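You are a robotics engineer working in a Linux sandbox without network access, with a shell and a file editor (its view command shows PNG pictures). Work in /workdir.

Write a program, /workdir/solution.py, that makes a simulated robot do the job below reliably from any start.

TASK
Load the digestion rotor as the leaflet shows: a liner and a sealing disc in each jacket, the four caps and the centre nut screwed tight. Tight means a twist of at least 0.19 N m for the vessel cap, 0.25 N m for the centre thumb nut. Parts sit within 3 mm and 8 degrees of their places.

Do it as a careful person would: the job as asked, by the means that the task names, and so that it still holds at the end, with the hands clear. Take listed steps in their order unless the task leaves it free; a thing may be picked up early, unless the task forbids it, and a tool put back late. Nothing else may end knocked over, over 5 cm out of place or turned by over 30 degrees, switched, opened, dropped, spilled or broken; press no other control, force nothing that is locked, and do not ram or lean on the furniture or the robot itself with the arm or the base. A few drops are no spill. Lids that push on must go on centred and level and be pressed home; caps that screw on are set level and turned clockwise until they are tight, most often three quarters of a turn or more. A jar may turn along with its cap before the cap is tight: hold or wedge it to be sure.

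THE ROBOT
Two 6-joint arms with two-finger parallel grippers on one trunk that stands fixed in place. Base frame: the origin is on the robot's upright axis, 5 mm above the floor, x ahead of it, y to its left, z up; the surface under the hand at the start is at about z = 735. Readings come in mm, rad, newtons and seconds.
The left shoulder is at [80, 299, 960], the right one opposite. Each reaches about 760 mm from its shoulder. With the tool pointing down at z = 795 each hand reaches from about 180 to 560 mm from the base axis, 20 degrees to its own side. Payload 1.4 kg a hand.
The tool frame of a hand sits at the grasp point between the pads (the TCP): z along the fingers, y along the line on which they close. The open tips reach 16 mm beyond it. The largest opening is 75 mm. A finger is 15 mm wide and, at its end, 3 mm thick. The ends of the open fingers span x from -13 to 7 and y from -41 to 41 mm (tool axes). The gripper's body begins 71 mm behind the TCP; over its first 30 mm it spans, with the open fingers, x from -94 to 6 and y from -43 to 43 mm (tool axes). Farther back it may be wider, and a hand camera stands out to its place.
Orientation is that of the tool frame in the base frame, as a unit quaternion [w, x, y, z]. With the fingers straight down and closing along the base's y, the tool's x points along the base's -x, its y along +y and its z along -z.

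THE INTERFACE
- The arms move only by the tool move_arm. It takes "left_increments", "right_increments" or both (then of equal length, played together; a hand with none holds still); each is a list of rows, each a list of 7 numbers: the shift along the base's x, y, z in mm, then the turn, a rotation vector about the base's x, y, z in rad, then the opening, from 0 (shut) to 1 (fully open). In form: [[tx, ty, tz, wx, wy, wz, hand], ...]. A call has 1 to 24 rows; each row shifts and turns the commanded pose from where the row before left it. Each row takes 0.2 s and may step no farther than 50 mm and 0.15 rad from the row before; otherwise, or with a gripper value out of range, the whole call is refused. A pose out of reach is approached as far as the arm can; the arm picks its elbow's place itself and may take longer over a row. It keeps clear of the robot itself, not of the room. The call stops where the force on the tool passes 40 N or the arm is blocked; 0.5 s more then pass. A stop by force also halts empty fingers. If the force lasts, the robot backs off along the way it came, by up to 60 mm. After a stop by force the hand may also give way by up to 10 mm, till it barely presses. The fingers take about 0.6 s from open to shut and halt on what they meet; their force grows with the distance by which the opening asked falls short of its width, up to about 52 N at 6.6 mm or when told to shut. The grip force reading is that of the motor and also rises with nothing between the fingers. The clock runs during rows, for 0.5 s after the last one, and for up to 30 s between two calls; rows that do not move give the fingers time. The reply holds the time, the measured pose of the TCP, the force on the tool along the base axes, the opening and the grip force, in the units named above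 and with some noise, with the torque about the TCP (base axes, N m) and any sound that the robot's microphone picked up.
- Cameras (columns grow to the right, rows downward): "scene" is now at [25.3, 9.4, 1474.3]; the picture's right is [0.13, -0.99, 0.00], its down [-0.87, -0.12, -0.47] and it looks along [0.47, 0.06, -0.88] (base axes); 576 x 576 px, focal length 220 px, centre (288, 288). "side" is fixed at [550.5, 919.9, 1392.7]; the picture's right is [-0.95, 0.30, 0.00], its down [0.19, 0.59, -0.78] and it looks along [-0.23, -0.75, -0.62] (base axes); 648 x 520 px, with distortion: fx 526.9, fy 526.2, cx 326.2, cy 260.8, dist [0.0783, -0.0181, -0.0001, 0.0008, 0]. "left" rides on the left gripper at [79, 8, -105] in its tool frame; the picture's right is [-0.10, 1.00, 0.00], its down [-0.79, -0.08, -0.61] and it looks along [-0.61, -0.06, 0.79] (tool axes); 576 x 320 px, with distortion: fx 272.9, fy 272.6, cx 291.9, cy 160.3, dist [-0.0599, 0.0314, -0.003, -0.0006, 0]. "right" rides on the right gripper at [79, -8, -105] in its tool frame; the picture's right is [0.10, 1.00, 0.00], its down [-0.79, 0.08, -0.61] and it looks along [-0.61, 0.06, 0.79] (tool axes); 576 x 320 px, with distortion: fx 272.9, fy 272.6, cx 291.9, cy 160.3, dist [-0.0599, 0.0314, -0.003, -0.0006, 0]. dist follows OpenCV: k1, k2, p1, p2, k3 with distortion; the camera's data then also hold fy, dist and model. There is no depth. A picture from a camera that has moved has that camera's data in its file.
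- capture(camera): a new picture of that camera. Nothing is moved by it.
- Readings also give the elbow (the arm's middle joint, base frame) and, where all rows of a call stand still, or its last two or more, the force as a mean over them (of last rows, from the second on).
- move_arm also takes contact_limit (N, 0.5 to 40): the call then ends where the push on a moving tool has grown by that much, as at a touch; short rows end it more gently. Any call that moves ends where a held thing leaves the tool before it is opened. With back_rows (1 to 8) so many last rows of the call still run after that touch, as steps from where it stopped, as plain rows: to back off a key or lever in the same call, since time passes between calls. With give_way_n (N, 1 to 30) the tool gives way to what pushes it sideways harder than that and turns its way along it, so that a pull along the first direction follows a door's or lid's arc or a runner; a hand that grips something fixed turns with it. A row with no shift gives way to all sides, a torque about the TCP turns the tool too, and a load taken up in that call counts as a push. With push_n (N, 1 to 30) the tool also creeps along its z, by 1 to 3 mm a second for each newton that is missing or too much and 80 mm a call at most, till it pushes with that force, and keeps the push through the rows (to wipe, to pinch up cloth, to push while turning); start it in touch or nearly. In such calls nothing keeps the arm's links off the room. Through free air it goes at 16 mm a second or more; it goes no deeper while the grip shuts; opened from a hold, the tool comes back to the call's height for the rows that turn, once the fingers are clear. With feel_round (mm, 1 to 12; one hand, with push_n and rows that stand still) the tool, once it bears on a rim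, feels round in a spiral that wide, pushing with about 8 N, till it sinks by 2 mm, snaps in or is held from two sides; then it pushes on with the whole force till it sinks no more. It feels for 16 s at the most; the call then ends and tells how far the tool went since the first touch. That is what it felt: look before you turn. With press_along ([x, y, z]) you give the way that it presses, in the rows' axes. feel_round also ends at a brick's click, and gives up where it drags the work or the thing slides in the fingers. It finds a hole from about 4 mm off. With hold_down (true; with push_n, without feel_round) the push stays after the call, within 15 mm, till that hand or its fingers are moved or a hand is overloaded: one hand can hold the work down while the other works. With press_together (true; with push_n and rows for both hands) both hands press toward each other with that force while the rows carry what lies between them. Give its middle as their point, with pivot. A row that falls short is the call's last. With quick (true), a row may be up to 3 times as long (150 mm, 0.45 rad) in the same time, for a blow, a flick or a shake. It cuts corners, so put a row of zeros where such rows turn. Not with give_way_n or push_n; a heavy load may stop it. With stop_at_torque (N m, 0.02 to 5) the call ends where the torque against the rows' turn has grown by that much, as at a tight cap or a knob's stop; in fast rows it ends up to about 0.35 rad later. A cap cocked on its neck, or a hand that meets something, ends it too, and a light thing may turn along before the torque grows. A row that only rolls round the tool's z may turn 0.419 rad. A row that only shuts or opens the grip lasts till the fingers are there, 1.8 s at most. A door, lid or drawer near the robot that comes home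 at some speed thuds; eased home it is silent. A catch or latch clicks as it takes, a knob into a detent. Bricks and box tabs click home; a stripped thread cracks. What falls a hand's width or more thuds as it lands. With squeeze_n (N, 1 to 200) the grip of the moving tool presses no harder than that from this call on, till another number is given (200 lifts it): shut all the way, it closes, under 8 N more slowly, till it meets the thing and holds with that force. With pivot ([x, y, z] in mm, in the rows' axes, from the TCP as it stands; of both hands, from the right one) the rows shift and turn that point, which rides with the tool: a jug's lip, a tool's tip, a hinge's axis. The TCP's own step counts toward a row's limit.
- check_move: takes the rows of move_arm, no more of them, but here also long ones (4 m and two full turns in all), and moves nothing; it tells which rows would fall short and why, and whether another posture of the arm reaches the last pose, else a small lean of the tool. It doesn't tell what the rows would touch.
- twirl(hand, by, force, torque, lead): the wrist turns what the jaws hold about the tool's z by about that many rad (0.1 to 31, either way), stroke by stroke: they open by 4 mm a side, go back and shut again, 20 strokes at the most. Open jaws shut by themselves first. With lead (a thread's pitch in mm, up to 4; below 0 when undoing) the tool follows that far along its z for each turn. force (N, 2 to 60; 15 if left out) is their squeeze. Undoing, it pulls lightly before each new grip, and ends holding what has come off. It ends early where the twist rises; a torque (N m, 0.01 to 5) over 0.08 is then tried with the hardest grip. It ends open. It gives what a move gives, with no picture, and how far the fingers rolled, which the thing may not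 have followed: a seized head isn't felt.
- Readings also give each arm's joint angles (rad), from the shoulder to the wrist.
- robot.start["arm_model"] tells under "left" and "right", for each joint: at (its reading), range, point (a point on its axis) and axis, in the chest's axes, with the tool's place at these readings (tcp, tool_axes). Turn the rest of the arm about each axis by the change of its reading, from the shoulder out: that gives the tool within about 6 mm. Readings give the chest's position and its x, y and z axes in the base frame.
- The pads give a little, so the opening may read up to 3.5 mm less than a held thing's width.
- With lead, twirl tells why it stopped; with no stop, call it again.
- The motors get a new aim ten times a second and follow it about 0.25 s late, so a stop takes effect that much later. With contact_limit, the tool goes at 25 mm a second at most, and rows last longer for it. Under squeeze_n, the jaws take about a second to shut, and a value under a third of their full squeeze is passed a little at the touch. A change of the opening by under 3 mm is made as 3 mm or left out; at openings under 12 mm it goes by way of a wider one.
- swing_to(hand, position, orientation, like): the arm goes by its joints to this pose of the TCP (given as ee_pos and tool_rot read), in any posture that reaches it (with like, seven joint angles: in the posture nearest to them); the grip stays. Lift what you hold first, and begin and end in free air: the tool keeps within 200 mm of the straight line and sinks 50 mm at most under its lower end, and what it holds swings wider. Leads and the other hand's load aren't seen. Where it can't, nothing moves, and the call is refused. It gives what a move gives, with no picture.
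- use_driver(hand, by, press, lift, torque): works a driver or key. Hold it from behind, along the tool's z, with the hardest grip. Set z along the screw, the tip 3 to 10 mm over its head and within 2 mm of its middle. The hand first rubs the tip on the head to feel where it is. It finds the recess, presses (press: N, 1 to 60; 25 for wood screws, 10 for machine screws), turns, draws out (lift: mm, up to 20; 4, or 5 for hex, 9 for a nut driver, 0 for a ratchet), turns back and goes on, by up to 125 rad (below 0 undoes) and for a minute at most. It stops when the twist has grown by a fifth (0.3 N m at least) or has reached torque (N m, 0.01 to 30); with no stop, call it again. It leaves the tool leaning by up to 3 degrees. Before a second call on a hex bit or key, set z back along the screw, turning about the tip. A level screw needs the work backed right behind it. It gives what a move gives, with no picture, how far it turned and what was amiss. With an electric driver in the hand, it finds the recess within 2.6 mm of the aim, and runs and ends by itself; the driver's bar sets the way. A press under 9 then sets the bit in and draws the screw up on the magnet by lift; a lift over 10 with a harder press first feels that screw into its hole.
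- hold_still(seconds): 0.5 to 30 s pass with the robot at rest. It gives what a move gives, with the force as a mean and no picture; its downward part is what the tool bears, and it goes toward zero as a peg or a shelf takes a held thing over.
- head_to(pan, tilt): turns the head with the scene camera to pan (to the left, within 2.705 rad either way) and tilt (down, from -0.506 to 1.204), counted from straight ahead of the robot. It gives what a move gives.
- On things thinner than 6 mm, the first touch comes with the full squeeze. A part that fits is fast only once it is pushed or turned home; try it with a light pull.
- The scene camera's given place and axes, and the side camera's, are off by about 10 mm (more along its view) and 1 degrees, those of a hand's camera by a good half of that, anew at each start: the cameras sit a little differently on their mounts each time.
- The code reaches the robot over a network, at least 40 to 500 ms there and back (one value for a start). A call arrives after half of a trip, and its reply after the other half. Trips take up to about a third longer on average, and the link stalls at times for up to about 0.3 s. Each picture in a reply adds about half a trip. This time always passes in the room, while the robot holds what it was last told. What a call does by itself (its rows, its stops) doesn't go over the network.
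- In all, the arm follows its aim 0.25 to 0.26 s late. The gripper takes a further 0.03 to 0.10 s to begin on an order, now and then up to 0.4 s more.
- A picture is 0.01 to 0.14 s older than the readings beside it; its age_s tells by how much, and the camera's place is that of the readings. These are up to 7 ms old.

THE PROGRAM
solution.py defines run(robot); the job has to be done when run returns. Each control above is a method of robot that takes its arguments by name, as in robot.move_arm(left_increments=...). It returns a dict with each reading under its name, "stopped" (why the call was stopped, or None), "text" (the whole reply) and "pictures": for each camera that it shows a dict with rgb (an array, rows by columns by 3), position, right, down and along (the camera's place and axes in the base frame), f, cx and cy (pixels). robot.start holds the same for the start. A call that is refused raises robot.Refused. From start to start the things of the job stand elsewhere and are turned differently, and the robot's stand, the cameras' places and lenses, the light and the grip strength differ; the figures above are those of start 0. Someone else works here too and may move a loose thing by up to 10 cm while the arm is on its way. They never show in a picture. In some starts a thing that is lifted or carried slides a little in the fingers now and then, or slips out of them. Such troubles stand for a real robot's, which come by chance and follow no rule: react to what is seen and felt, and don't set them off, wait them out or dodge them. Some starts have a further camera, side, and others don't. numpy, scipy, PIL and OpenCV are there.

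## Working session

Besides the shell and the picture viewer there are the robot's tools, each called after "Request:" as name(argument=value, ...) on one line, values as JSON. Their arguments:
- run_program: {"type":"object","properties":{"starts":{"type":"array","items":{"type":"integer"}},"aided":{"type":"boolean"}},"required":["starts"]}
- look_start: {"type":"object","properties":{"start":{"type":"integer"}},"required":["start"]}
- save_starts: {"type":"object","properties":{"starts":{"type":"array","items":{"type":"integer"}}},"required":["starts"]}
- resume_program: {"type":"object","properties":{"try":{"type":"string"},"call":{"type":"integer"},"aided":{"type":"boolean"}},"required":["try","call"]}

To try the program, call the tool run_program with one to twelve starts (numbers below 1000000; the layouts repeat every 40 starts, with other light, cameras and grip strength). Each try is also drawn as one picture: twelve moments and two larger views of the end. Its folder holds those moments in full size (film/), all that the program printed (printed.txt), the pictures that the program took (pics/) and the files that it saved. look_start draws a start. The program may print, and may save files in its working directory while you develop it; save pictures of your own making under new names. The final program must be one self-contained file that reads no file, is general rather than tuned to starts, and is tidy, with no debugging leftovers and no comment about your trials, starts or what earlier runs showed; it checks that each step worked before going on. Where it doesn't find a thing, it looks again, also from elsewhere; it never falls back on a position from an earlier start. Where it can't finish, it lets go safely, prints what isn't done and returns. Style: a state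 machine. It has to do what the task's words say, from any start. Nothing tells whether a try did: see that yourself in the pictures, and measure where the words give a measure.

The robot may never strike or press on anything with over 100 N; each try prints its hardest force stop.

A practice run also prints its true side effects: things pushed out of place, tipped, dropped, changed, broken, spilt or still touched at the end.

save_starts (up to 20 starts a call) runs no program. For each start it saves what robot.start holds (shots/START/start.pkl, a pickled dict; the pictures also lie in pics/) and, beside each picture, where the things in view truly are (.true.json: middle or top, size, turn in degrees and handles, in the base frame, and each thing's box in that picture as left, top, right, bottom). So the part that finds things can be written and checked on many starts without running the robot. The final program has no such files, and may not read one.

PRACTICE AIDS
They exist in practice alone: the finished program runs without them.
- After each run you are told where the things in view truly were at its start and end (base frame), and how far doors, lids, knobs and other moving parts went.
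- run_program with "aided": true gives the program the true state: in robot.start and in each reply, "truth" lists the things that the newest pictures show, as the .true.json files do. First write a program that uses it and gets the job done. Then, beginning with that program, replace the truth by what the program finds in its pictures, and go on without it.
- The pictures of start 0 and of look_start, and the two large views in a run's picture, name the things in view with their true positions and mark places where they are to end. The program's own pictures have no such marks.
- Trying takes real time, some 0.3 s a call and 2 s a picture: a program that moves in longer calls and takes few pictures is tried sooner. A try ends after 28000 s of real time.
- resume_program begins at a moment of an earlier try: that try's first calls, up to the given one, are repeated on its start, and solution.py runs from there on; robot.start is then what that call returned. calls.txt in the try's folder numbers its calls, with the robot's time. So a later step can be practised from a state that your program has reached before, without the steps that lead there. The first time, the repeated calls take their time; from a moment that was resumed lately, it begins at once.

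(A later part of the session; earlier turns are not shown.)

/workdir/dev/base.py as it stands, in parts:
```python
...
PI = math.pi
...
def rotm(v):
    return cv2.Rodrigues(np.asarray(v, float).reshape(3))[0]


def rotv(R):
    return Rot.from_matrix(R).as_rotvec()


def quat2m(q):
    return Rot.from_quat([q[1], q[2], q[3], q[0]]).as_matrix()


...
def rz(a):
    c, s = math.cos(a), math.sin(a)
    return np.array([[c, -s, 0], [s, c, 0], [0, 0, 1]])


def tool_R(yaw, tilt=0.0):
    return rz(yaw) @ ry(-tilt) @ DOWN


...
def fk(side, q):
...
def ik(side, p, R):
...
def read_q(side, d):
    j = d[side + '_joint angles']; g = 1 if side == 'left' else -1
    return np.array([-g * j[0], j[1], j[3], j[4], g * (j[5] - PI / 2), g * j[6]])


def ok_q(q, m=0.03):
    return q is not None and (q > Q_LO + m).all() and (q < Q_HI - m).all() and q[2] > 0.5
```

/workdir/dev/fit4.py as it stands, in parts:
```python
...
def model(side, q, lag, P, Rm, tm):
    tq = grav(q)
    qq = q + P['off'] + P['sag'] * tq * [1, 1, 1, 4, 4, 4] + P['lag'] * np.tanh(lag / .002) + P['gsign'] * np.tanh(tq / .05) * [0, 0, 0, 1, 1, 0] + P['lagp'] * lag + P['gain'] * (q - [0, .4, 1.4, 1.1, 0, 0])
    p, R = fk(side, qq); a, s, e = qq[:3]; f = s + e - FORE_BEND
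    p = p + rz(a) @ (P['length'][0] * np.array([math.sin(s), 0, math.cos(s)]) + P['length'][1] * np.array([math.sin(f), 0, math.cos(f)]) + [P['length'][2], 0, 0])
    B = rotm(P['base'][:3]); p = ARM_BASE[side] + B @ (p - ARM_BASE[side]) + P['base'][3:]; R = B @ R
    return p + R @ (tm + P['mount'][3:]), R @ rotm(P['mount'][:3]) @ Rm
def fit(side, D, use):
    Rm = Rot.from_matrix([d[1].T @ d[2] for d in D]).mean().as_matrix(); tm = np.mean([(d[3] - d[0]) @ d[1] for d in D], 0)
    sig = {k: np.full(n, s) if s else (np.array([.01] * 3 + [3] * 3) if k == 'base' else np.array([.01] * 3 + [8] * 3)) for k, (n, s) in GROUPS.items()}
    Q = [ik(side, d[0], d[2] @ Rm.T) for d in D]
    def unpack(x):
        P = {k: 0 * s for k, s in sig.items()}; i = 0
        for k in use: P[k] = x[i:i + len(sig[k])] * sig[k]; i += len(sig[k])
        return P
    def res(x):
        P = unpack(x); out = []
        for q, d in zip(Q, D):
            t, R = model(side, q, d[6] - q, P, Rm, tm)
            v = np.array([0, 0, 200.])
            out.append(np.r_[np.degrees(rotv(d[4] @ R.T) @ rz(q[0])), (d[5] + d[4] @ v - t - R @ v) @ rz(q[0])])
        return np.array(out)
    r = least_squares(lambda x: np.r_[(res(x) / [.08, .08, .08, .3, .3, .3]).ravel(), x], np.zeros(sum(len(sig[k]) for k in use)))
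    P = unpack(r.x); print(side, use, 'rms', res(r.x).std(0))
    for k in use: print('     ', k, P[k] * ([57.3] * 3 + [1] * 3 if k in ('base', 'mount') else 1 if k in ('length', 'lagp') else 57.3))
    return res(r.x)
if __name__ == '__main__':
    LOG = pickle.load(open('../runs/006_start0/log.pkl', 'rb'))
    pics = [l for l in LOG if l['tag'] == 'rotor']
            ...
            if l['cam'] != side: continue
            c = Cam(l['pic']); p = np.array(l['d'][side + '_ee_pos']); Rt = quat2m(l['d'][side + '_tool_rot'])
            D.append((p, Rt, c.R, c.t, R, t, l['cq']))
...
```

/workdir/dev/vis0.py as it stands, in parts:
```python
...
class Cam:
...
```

```bash
cd /workdir/dev; export OMP_NUM_THREADS=1; cat > mkcal.py <<'E'
from fit4 import *
import fit4
LOG = pickle.load(open('../runs/006_start0/log.pkl', 'rb'))
pics = [l for l in LOG if l['tag'] == 'rotor']
g, X, poses = pickle.load(open('ba0.pkl', 'rb'))
src = open('fit4.py').read().replace('return res(r.x)', 'return P, Rm, tm').split("if __name__")[0]; exec(src)
out = {}
for side in ('left', 'right'):
    D = []
    for l, (R, t) in zip(pics, poses):
        if l['cam'] != side: continue
        c = Cam(l['pic']); D.append((np.array(l['d'][side + '_ee_pos']), quat2m(l['d'][side + '_tool_rot']), c.R, c.t, R, t, l['cq']))
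    out[side] = fit(side, D, ['off', 'mount', 'sag', 'base', 'lag'])
pickle.dump(out, open('cal0.pkl', 'wb'))
E
python3 mkcal.py
cat > xl.py <<'E'
"""experiment helpers for start 0 (development only)"""
import os; os.environ['OMP_NUM_THREADS'] = '1'
from vis0 import *
from fit4 import model
import pickle
np.set_printoptions(precision=2, suppress=True, linewidth=200)
CAL = pickle.load(open('/workdir/dev/cal0.pkl', 'rb'))
BAND = np.array([5, 14, 8, 9, 10, 7]) * 1e-3
KP = np.array([80, 80, 80, 10, 10, 10.])
LOG = []
ROT = np.array([435.6, 67.4, 735]); RYAW = 1.492
def socket(a, b): return ROT + rz(RYAW - PI / 2) @ [39 * a, 39 * b, 0]
def jac(side, q):
    p, R = fk(side, q); J = np.zeros((6, 6))
    for i in range(6):
        p2, R2 = fk(side, q + 1e-5 * np.eye(6)[i]); J[:, i] = np.r_[p2 - p, rotv(R2 @ R.T)] / 1e-5
    return J
class H:
    def __init__(s, robot, side, cq=None, g=1.0):
        s.r = robot; s.side = side; s.upd(robot.start); s.cq = s.q.copy() if cq is None else np.array(cq); s.g = g; s.dir = np.sign(s.cq - s.q); s.aim = s.q.copy()
    def upd(s, d):
        s.d = d; q = read_q(s.side, d); J = jac(s.side, q)[:3]
        e = np.array(d[s.side + '_ee_pos']) - fk(s.side, q)[0]
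        s.q = q + J.T @ np.linalg.solve(J @ J.T + np.eye(3) * (0.12 / 0.0007) ** 2, e); s.p, s.R = s.true(s.q)
    def true(s, q, lag=np.zeros(6)):
        P, Rm, tm = CAL[s.side]; P = dict(P); P['mount'] = np.zeros(6)
        return model(s.side, q, lag, P, np.eye(3), np.zeros(3))
    def inv(s, p, R):
        a, B = np.array(p, float), R
        for _ in range(5):
            q = ik(s.side, a, B)
            if q is None: return None
            p1, R1 = s.true(q); a = a + p - p1; B = R @ R1.T @ B
        return q
    def path(s, qs, **kw):
        rows = []; p0, R0 = fk(s.side, s.cq)
        for q in qs:
            p, R = fk(s.side, q); rows.append([float(v) for v in list(p - p0) + list(rotv(R @ R0.T)) + [s.g]]); p0, R0 = p, R
        for i in range(0, len(rows), 24):
            d = s.r.move_arm(**{s.side + '_increments': rows[i:i + 24]}, **kw)
            extra(d)
        s.cq = np.array(qs[-1]); s.upd(d)
        return d
    def follow(s, qs, comp=1.0, **kw):
        out = []; last = s.q.copy()
        for q in qs:
            assert ok_q(q, 0.0), q
            m = np.abs(q - last) > 0.001; s.dir[m] = np.sign(q - last)[m]; last[m] = q[m]
            out.append(q + comp * BAND * s.dir)
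        s.aim = qs[-1]
        return s.path(out, **kw)
    def goq(s, q):
        n = 1
        while True:
            qs = [s.q + (q - s.q) * (i / n) for i in range(n + 1)]; P = [fk(s.side, x) for x in qs]
            if all(np.linalg.norm(a[0] - b[0]) < 28 and np.linalg.norm(rotv(a[1] @ b[1].T)) < 0.09 for a, b in zip(P, P[1:])): break
            n += 1
        return s.follow(qs[1:])
    def go(s, p, R):
        return s.goq(s.inv(p, R))
    def line(s, p, R, step=10, p0=None, **kw):
        p = np.array(p, float); a, B = s.true(s.aim) if p0 is None else (p0, R); w = rotv(R @ B.T)
        n = max(1, int(np.ceil(max(np.linalg.norm(p - a) / step, np.linalg.norm(w) / .09))))
        return s.follow([s.inv(a + (p - a) * i / n, rotm(w * i / n) @ B) for i in range(1, n + 1)], **kw)
    def settle(s, p, R, tol=0.7, n=4):
        q = s.inv(p, R); s.aim = q
        for i in range(n):
            if np.linalg.norm(s.p - p) < tol: break
            e = q - s.q; m = np.abs(e) > 0.001; same = m & (np.sign(e) == s.dir); flip = m & ~same
            c = s.cq.copy(); c[same] += e[same]; s.dir[flip] = np.sign(e)[flip]; c[flip] = (q + 0.8 * BAND * s.dir)[flip]
            s.path([c]); print('   settle', e * 1e3, '->', (q - s.q) * 1e3, s.p - p)
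    def grip(s, g, **kw):
        s.g = g; return s.path([s.cq], **kw)
    def say(s, t=''):
        d = s.d; k = s.side
        print(t, 't', d['time_s'], 'p', s.p, 'lag', np.round((s.cq - s.q) * 1e3), 'F', d[k + '_force'], d[k + '_wrist_torque'], 'gap', d[k + '_finger_gap'], d[k + '_grip_force'])
    def cap(s, tag, cam=None, other=None, show=None):
        cam = cam or s.side
        d = s.r.capture(camera=cam); c = d['pictures'][cam]; P, Rm, tm = CAL[s.side]
        LOG.append(dict(tag=tag, cam=cam, side=s.side, pic=c, q=s.q.copy(), cq=s.cq.copy(), gap=s.d[s.side + '_finger_gap'], truth=d.get('truth'), pose=model(s.side, s.q, s.cq - s.q, P, Rm, tm), tool=(s.p, s.R),
                        other=other and (other.true(other.q, other.cq - other.q), other.g)))
        if show is not None and d.get('truth'):
            for t in d['truth']:
                if np.hypot(*(np.array(t['centre'][:2]) - s.p[:2])) < show: print('      truth', t['name'], t['centre'], t['yaw'], t['tilt'])
def extra(d):
    if d['stopped']: print('   STOP', d['stopped'])
    for ln in d['text'].split('\n'):
        if not ln.startswith(('time_s', 'left_', 'right_', 'chest', 'head', 'left joints', 'right joints')): print('   |', ln)
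def dump(*hs):
    pickle.dump(LOG, open('log.pkl', 'wb'))
    for h in hs: print(h.side, 'cq', [round(float(v), 5) for v in h.cq], h.g)
E
cat > ../solution.py <<'E'
import sys; sys.path.insert(0, '/workdir/dev')
from xl import *
def run(robot):
    L = H(robot, 'left'); R = H(robot, 'right')
    try:
        # left looks at right
        R.go([400, -110, 930], tool_R(0, 0.1))
        L.go([400, 80, 960], tool_R(-1.5, 0.85))
        for yaw, g in ((0, 1), (0.8, 1), (1.57, 1), (2.3, 1), (-0.8, 1), (-1.45, 1), (-1.45, 0.4)):
            R.go([400, -110, 930], tool_R(yaw, 0.1))
            if g != 1: R.grip(g)
            L.cap('hand', other=R)
        R.grip(1.)
        R.go([400, -200, 930], tool_R(0, 0.2))
        # close views of parts
        R.go([330, -240, 850], tool_R(-1.0, 0.0)); R.cap('near')
        R.go([400, -200, 900], tool_R(0, 0.2))
        R.go([580, -60, 880], tool_R(1.0, 0.7)); R.go([585, 0, 790], tool_R(1.0, 0.75)); R.say(); R.cap('near')
        R.go([580, -60, 880], tool_R(1.0, 0.7)); R.go([400, -250, 930], tool_R(0, 0.2))
        L.go([400, 300, 930], tool_R(0, 0.3)); L.go([500, 450, 930], tool_R(-0.5, 0.6)); L.go([570, 410, 850], tool_R(-0.5, 0.6)); L.cap('near')
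        L.go([400, 300, 930], tool_R(0, 0.3))
        J = np.array([410, 337, 735.]); T = tool_R(-0.3, 0.3)
        L.go(J + [0, 0, 130], T); L.say(); L.cap('pre')
        L.line(J + [0, 0, 62], T); L.say(); L.settle(J + [0, 0, 62], T); L.cap('at', show=40)
        L.grip(0.0); L.say('shut'); L.cap('shut', show=40)
        L.line(J + [0, 0, 180], T, 20); L.say('up'); L.cap('up', show=40)
        S = socket(-1, 1); dy = (RYAW - np.radians(-40) + PI / 6) % (PI / 3) - PI / 6; T = rz(dy) @ T
        L.line(S + [0, 0, 180], T, 25); L.say()
        L.line(S + [0, 0, 102], T); L.say(); L.settle(S + [0, 0, 102], T); L.cap('over', show=40); print(S)
        L.line(S + [0, 0, 68], T, 2); L.say('in'); L.cap('in', show=40); L.cap('in', 'side')
        L.line(S + [0, 0, 55], T, 3); L.say('press')
        L.line(S + [0, 0, 78], T, 5); L.say('relax')
        L.grip(0.7); L.say('open'); L.cap('open', show=40)
        L.line(S + [0, 0, 150], T); L.cap('after', show=40)
    finally:
        dump(L, R)
E
```

```text
left ['off', 'mount', 'sag', 'base', 'lag'] rms [0.05 0.07 0.05 0.24 0.23 0.2 ]
      off [-0.27  0.06 -0.3   3.3   0.75 -0.92]
      mount [0.25 0.01 0.09 0.36 1.36 2.42]
      sag [ 0.    0.04 -0.02  0.13  0.19 -0.  ]
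      base [ 0.11 -0.44 -0.03 11.69 -1.45 -3.71]
      lag [-0.19 -0.06 -0.03 -0.05 -0.08 -0.03]
right ['off', 'mount', 'sag', 'base', 'lag'] rms [0.06 0.07 0.07 0.25 0.52 0.31]
      off [ 0.28 -0.05 -0.19  1.77 -0.94 -0.42]
      mount [-0.43  0.55  0.04  3.11  0.65  6.67]
      sag [ 0.    0.03  0.08  0.11  0.24 -0.  ]
      base [-0.15 -0.43  0.03  8.47 -0.29  1.02]
      lag [-0.13 -0.06 -0.02  0.01 -0.04 -0.04]
```

Request:
run_program(starts=[0], aided=true)

```text
start 0: the program ran to its end; ended at 104 s after 61 calls; force stops 0; side effects: none; picture: runs/007_start0/film.png
truly, at the start (base frame, mm): pressure jacket middle [410.0, 337.0, 775.0], turned -40.0 degrees; sample liner middle [451.0, 263.0, 771.0], turned -116.0 degrees; sealing disc middle [207.0, -15.0, 744.0], turned 150.0 degrees; pressure jacket middle [598.0, 395.0, 775.0], turned 15.0 degrees; sample liner middle [316.0, 394.0, 771.0], turned -119.0 degrees; sealing disc middle [370.0, 199.0, 744.0], turned 57.0 degrees; pressure jacket middle [445.0, 482.0, 775.0], turned 100.0 degrees; sample liner middle [371.0, 492.0, 771.0], turned -125.0 degrees; sealing disc middle [605.0, 32.0, 744.0], turned 71.0 degrees; pressure jacket middle [678.0, 99.0, 775.0], turned -111.0 degrees; sample liner middle [255.0, 209.0, 771.0], turned 98.0 degrees; sealing disc middle [298.0, 8.0, 744.0], turned -138.0 degrees; rotor shield middle [426.0, -161.0, 747.0], turned -88.0 degrees; vessel cap middle [255.0, -85.0, 754.0], turned -103.0 degrees; vessel cap middle [465.0, -337.0, 754.0], turned 78.0 degrees; vessel cap middle [584.0, -360.0, 754.0], turned -101.0 degrees
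truly, at the end (base frame, mm): pressure jacket middle [452.0, 230.0, 754.0], turned 53.0 degrees; sample liner middle [455.0, 269.0, 771.0], turned -114.0 degrees; sealing disc middle [207.0, -15.0, 744.0], turned 150.0 degrees; pressure jacket middle [598.0, 395.0, 775.0], turned 15.0 degrees; sample liner middle [316.0, 394.0, 771.0], turned -119.0 degrees; sealing disc middle [367.0, 228.0, 744.0], turned 21.0 degrees; pressure jacket middle [445.0, 482.0, 775.0], turned 100.0 degrees; sample liner middle [371.0, 492.0, 771.0], turned -125.0 degrees; sealing disc middle [605.0, 32.0, 744.0], turned 71.0 degrees; pressure jacket middle [678.0, 99.0, 775.0], turned -111.0 degrees; sample liner middle [255.0, 209.0, 771.0], turned 98.0 degrees; sealing disc middle [298.0, 8.0, 744.0], turned -138.0 degrees; rotor shield middle [426.0, -161.0, 747.0], turned -88.0 degrees; vessel cap middle [255.0, -85.0, 754.0], turned -103.0 degrees; vessel cap middle [465.0, -337.0, 754.0], turned 78.0 degrees; vessel cap middle [584.0, -360.0, 754.0], turned -101.0 degrees
 [410.57 336.85 795.64] lag [-2.  8. 10. -5.  3. -2.] F [-0.9, 2.0, 2.1] [-0.04, 0.09, -0.04] gap 75.0 0.0
   settle [ 3.22 -5.55  1.55  4.   -7.42 -8.69] -> [ -0.92  -3.09   1.7  -10.08  -0.95  -1.57] [-2.28  0.13 -0.87]
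   settle [ -0.92  -3.09   1.7  -10.08  -0.95  -1.57] -> [-1.7  -3.72 -0.12 -3.45  1.62  2.27] [-1.46  0.22 -1.3 ]
   settle [-1.7  -3.72 -0.12 -3.45  1.62  2.27] -> [ 4.75  0.31 -6.7  10.86 -8.64 -6.64] [-0.11 -0.46 -1.11]
   settle [ 4.75  0.31 -6.7  10.86 -8.64 -6.64] -> [-1.3   2.09 -6.88  3.4  -0.18  2.21] [-1.63  0.36 -0.75]
      truth pressure jacket [410.0, 337.0, 775.0] -40.0 0
shut t 77.7 p [408.87 337.39 797.09] lag [  2. -16.  -8.   5.  -7.  -3.] F [-0.7, -0.3, -0.5] [0.08, -0.05, 0.03] gap 36.8 51.6
      truth pressure jacket [410.0, 337.0, 775.0] -40.0 0
up t 80.2 p [407.51 336.64 911.91] lag [ -2. -19. -14.   7.   2.   0.] F [-3.7, -0.9, -3.1] [-0.01, -0.14, -0.04] gap 36.8 51.8
      truth pressure jacket [408.0, 337.0, 889.0] -39.0 1
 t 83.4 p [396.72 110.18 911.94] lag [ -3.  10. -13.   3.  11.   9.] F [-5.1, 3.4, -2.6] [-0.04, -0.01, -0.08] gap 36.8 52.0
 t 85.8 p [398.79 109.22 846.97] lag [ -3.  28.  32. -55.   6.   0.] F [-1.0, 2.3, 10.4] [-0.73, -0.69, -0.09] gap 36.8 51.7
   settle [  2.32  14.17  24.2  -45.99  -3.65  -6.98] -> [ -1.92  22.45   1.16 -10.67   7.81   7.13] [ 0.09 -0.42  8.06]
   settle [ -1.92  22.45   1.16 -10.67   7.81   7.13] -> [-1.08 21.38 -0.15 -7.37  5.18  5.08] [ 0.32 -0.51  7.44]
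   settle [-1.08 21.38 -0.15 -7.37  5.18  5.08] -> [-0.32 20.32 -2.07 -4.8   5.49  2.97] [-0.02 -0.8   6.65]
   settle [-0.32 20.32 -2.07 -4.8   5.49  2.97] -> [ -1.26   9.79  18.67 -32.76   5.09   5.06] [-0.27 -0.07  7.33]
      truth pressure jacket [400.0, 111.0, 826.0] -34.0 0
[399.79 109.35 735.  ]
in t 94.5 p [400.28 108.35 842.45] lag [  -6.  103.   51. -120.   16.   12.] F [-10.6, 8.3, 24.7] [-1.45, -1.37, -0.13] gap 36.8 51.4
      truth pressure jacket [402.0, 110.0, 825.0] -34.0 2
press t 97.3 p [400.45 108.18 837.15] lag [  -5.  129.   47. -133.   15.   13.] F [-13.2, 9.3, 29.6] [-1.55, -1.55, -0.17] gap 36.8 51.9
relax t 99.1 p [400.74 108.12 843.68] lag [ -6.  65.   8. -51.  16.  12.] F [-10.9, 7.4, 11.6] [-0.61, -0.7, -0.2] gap 36.8 51.8
open t 100.3 p [400.48 109.72 843.51] lag [ -9.  65.   8. -54.  15.  14.] F [-9.3, 7.8, 11.5] [-0.84, -0.65, -0.14] gap 52.3 0.1
left cq [-0.52733, 0.3348, 1.76678, 0.68445, 0.08619, 0.33436] 0.7
right cq [0.13418, 0.22761, 1.74883, 0.93506, -0.01871, -0.14217] 1.0
```

```bash
cd /workdir; ls; ls dev runs; cat dev/base.py; cat dev/xl.py; cat solution.py; cat mont.py
```

```text
dev
mont.py
pics
runs
shots
solution.py
start0
tools_sum.py
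v
dev:
__pycache__
ba0.pkl
base.py
cal0.pkl
cam.py
e1.py
e2.py
fit1.py
fit2.py
fit3.py
fit4.py
h0.py
mkcal.py
vis0.py
xl.py

runs:
003_start17
004_start0
006_start0
007_start0
import math
import time
import numpy as np
import cv2
from scipy.spatial.transform import Rotation as Rot

PI = math.pi
DOWN = np.diag([-1.0, 1.0, -1.0])


def rotm(v):
    return cv2.Rodrigues(np.asarray(v, float).reshape(3))[0]


def rotv(R):
    return Rot.from_matrix(R).as_rotvec()


def quat2m(q):
    return Rot.from_quat([q[1], q[2], q[3], q[0]]).as_matrix()


def rx(a):
    c, s = math.cos(a), math.sin(a)
    return np.array([[1, 0, 0], [0, c, -s], [0, s, c]])


def ry(a):
    c, s = math.cos(a), math.sin(a)
    return np.array([[c, 0, s], [0, 1, 0], [-s, 0, c]])


def rz(a):
    c, s = math.cos(a), math.sin(a)
    return np.array([[c, -s, 0], [s, c, 0], [0, 0, 1]])


def tool_R(yaw, tilt=0.0):
    return rz(yaw) @ ry(-tilt) @ DOWN


ARM_BASE = {'left': np.array([60.0, 300.0, 960.0]), 'right': np.array([60.0, -300.0, 960.0])}
UPPER, FORE, FORE_BEND, LINK = 264.0, math.hypot(245, 60), math.atan2(60, 245), 74.0
WRIST_TO_TCP = np.array([44.0, 0.0, 166.3])
Q_LO = np.array([-2.58, -1.535, 0.035, -1.535, -1.535, -2.059])
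Q_HI = np.array([2.58, 2.059, 3.054, 1.535, 1.535, 2.059])


def fk(side, q):
    a, s, e, w, b, c = q
    f = s + e - FORE_BEND
    pitch = s + e + w - PI
    r = 20 + UPPER * math.sin(s) + FORE * math.sin(f) - LINK * math.sin(pitch)
    h = UPPER * math.cos(s) + FORE * math.cos(f) - LINK * math.cos(pitch)
    R = rz(a) @ ry(pitch) @ rx(b) @ rz(c) @ DOWN
    return ARM_BASE[side] + [r * math.cos(a), r * math.sin(a), h] + R @ WRIST_TO_TCP, R


def ik(side, p, R):
    w = p - R @ WRIST_TO_TCP - ARM_BASE[side]
    a = math.atan2(w[1], w[0])
    M = rz(-a) @ R @ DOWN
    pitch, b, c = math.atan2(M[0, 2], M[2, 2]), -math.asin(np.clip(M[1, 2], -1, 1)), math.atan2(M[1, 0], M[1, 1])
    r = math.hypot(w[0], w[1]) - 20 + LINK * math.sin(pitch)
    h = w[2] + LINK * math.cos(pitch)
    cb = (r * r + h * h - UPPER ** 2 - FORE ** 2) / (2 * UPPER * FORE)
    if abs(cb) > 1:
        return None
    bend = math.acos(cb)
    s = math.atan2(r, h) - math.atan2(FORE * math.sin(bend), UPPER + FORE * cb)
    e = bend + FORE_BEND
    return np.array([a, s, e, pitch + PI - s - e, b, c])


def read_q(side, d):
    j = d[side + '_joint angles']; g = 1 if side == 'left' else -1
    return np.array([-g * j[0], j[1], j[3], j[4], g * (j[5] - PI / 2), g * j[6]])


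def ok_q(q, m=0.03):
    return q is not None and (q > Q_LO + m).all() and (q < Q_HI - m).all() and q[2] > 0.5
"""experiment helpers for start 0 (development only)"""
import os; os.environ['OMP_NUM_THREADS'] = '1'
from vis0 import *
from fit4 import model
import pickle
np.set_printoptions(precision=2, suppress=True, linewidth=200)
CAL = pickle.load(open('/workdir/dev/cal0.pkl', 'rb'))
BAND = np.array([5, 14, 8, 9, 10, 7]) * 1e-3
KP = np.array([80, 80, 80, 10, 10, 10.])
LOG = []
ROT = np.array([435.6, 67.4, 735]); RYAW = 1.492
def socket(a, b): return ROT + rz(RYAW - PI / 2) @ [39 * a, 39 * b, 0]
def jac(side, q):
    p, R = fk(side, q); J = np.zeros((6, 6))
    for i in range(6):
        p2, R2 = fk(side, q + 1e-5 * np.eye(6)[i]); J[:, i] = np.r_[p2 - p, rotv(R2 @ R.T)] / 1e-5
    return J
class H:
    def __init__(s, robot, side, cq=None, g=1.0):
        s.r = robot; s.side = side; s.upd(robot.start); s.cq = s.q.copy() if cq is None else np.array(cq); s.g = g; s.dir = np.sign(s.cq - s.q); s.aim = s.q.copy()
    def upd(s, d):
        s.d = d; q = read_q(s.side, d); J = jac(s.side, q)[:3]
        e = np.array(d[s.side + '_ee_pos']) - fk(s.side, q)[0]
        s.q = q + J.T @ np.linalg.solve(J @ J.T + np.eye(3) * (0.12 / 0.0007) ** 2, e); s.p, s.R = s.true(s.q)
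    def true(s, q, lag=np.zeros(6)):
        P, Rm, tm = CAL[s.side]; P = dict(P); P['mount'] = np.zeros(6)
        return model(s.side, q, lag, P, np.eye(3), np.zeros(3))
    def inv(s, p, R):
        a, B = np.array(p, float), R
        for _ in range(5):
            q = ik(s.side, a, B)
            if q is None: return None
            p1, R1 = s.true(q); a = a + p - p1; B = R @ R1.T @ B
        return q
    def path(s, qs, **kw):
        rows = []; p0, R0 = fk(s.side, s.cq)
        for q in qs:
            p, R = fk(s.side, q); rows.append([float(v) for v in list(p - p0) + list(rotv(R @ R0.T)) + [s.g]]); p0, R0 = p, R
        for i in range(0, len(rows), 24):
            d = s.r.move_arm(**{s.side + '_increments': rows[i:i + 24]}, **kw)
            extra(d)
        s.cq = np.array(qs[-1]); s.upd(d)
        return d
    def follow(s, qs, comp=1.0, **kw):
        out = []; last = s.q.copy()
        for q in qs:
            assert ok_q(q, 0.0), q
            m = np.abs(q - last) > 0.001; s.dir[m] = np.sign(q - last)[m]; last[m] = q[m]
            out.append(q + comp * BAND * s.dir)
        s.aim = qs[-1]
        return s.path(out, **kw)
    def goq(s, q):
        n = 1
        while True:
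            qs = [s.q + (q - s.q) * (i / n) for i in range(n + 1)]; P = [fk(s.side, x) for x in qs]
            if all(np.linalg.norm(a[0] - b[0]) < 28 and np.linalg.norm(rotv(a[1] @ b[1].T)) < 0.09 for a, b in zip(P, P[1:])): break
            n += 1
        return s.follow(qs[1:])
    def go(s, p, R):
        return s.goq(s.inv(p, R))
    def line(s, p, R, step=10, p0=None, **kw):
        p = np.array(p, float); a, B = s.true(s.aim) if p0 is None else (p0, R); w = rotv(R @ B.T)
        n = max(1, int(np.ceil(max(np.linalg.norm(p - a) / step, np.linalg.norm(w) / .09))))
        return s.follow([s.inv(a + (p - a) * i / n, rotm(w * i / n) @ B) for i in range(1, n + 1)], **kw)
    def settle(s, p, R, tol=0.7, n=4):
        q = s.inv(p, R); s.aim = q
        for i in range(n):
            if np.linalg.norm(s.p - p) < tol: break
            e = q - s.q; m = np.abs(e) > 0.001; same = m & (np.sign(e) == s.dir); flip = m & ~same
            c = s.cq.copy(); c[same] += e[same]; s.dir[flip] = np.sign(e)[flip]; c[flip] = (q + 0.8 * BAND * s.dir)[flip]
            s.path([c]); print('   settle', e * 1e3, '->', (q - s.q) * 1e3, s.p - p)
    def grip(s, g, **kw):
        s.g = g; return s.path([s.cq], **kw)
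    def say(s, t=''):
        d = s.d; k = s.side
        print(t, 't', d['time_s'], 'p', s.p, 'lag', np.round((s.cq - s.q) * 1e3), 'F', d[k + '_force'], d[k + '_wrist_torque'], 'gap', d[k + '_finger_gap'], d[k + '_grip_force'])
    def cap(s, tag, cam=None, other=None, show=None):
        cam = cam or s.side
        d = s.r.capture(camera=cam); c = d['pictures'][cam]; P, Rm, tm = CAL[s.side]
        LOG.append(dict(tag=tag, cam=cam, side=s.side, pic=c, q=s.q.copy(), cq=s.cq.copy(), gap=s.d[s.side + '_finger_gap'], truth=d.get('truth'), pose=model(s.side, s.q, s.cq - s.q, P, Rm, tm), tool=(s.p, s.R),
                        other=other and (other.true(other.q, other.cq - other.q), other.g)))
        if show is not None and d.get('truth'):
            for t in d['truth']:
                if np.hypot(*(np.array(t['centre'][:2]) - s.p[:2])) < show: print('      truth', t['name'], t['centre'], t['yaw'], t['tilt'])
def extra(d):
    if d['stopped']: print('   STOP', d['stopped'])
    for ln in d['text'].split('\n'):
        if not ln.startswith(('time_s', 'left_', 'right_', 'chest', 'head', 'left joints', 'right joints')): print('   |', ln)
def dump(*hs):
    pickle.dump(LOG, open('log.pkl', 'wb'))
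    for h in hs: print(h.side, 'cq', [round(float(v), 5) for v in h.cq], h.g)
import sys; sys.path.insert(0, '/workdir/dev')
from xl import *
def run(robot):
    L = H(robot, 'left'); R = H(robot, 'right')
    try:
        # left looks at right
        R.go([400, -110, 930], tool_R(0, 0.1))
        L.go([400, 80, 960], tool_R(-1.5, 0.85))
        for yaw, g in ((0, 1), (0.8, 1), (1.57, 1), (2.3, 1), (-0.8, 1), (-1.45, 1), (-1.45, 0.4)):
            R.go([400, -110, 930], tool_R(yaw, 0.1))
            if g != 1: R.grip(g)
            L.cap('hand', other=R)
        R.grip(1.)
        R.go([400, -200, 930], tool_R(0, 0.2))
        # close views of parts
        R.go([330, -240, 850], tool_R(-1.0, 0.0)); R.cap('near')
        R.go([400, -200, 900], tool_R(0, 0.2))
        R.go([580, -60, 880], tool_R(1.0, 0.7)); R.go([585, 0, 790], tool_R(1.0, 0.75)); R.say(); R.cap('near')
        R.go([580, -60, 880], tool_R(1.0, 0.7)); R.go([400, -250, 930], tool_R(0, 0.2))
        L.go([400, 300, 930], tool_R(0, 0.3)); L.go([500, 450, 930], tool_R(-0.5, 0.6)); L.go([570, 410, 850], tool_R(-0.5, 0.6)); L.cap('near')
        L.go([400, 300, 930], tool_R(0, 0.3))
        J = np.array([410, 337, 735.]); T = tool_R(-0.3, 0.3)
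        L.go(J + [0, 0, 130], T); L.say(); L.cap('pre')
        L.line(J + [0, 0, 62], T); L.say(); L.settle(J + [0, 0, 62], T); L.cap('at', show=40)
        L.grip(0.0); L.say('shut'); L.cap('shut', show=40)
        L.line(J + [0, 0, 180], T, 20); L.say('up'); L.cap('up', show=40)
        S = socket(-1, 1); dy = (RYAW - np.radians(-40) + PI / 6) % (PI / 3) - PI / 6; T = rz(dy) @ T
        L.line(S + [0, 0, 180], T, 25); L.say()
        L.line(S + [0, 0, 102], T); L.say(); L.settle(S + [0, 0, 102], T); L.cap('over', show=40); print(S)
        L.line(S + [0, 0, 68], T, 2); L.say('in'); L.cap('in', show=40); L.cap('in', 'side')
        L.line(S + [0, 0, 55], T, 3); L.say('press')
        L.line(S + [0, 0, 78], T, 5); L.say('relax')
        L.grip(0.7); L.say('open'); L.cap('open', show=40)
        L.line(S + [0, 0, 150], T); L.cap('after', show=40)
    finally:
        dump(L, R)
import sys
from PIL import Image, ImageDraw
def mont(files, out, cols=2, scale=1.6, flip=True):
    ims=[]
    for f in files:
        im=Image.open(f).convert('RGB')
        if flip and ('left' in f or 'right' in f): im=im.rotate(180)
        im=im.resize((int(im.width*scale),int(im.height*scale)),Image.LANCZOS)
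        ImageDraw.Draw(im).text((3,3),f.split('/')[-1],fill=(255,255,0))
        ims.append(im)
    w=max(i.width for i in ims); h=max(i.height for i in ims)
    rows=(len(ims)+cols-1)//cols
    W=Image.new('RGB',(w*min(cols,len(ims)),h*rows))
    for k,im in enumerate(ims): W.paste(im,((k%cols)*w,(k//cols)*h))
    W.save(out)
if __name__=='__main__':
    mont(sys.argv[4:], sys.argv[1], int(sys.argv[2]), float(sys.argv[3]))
```

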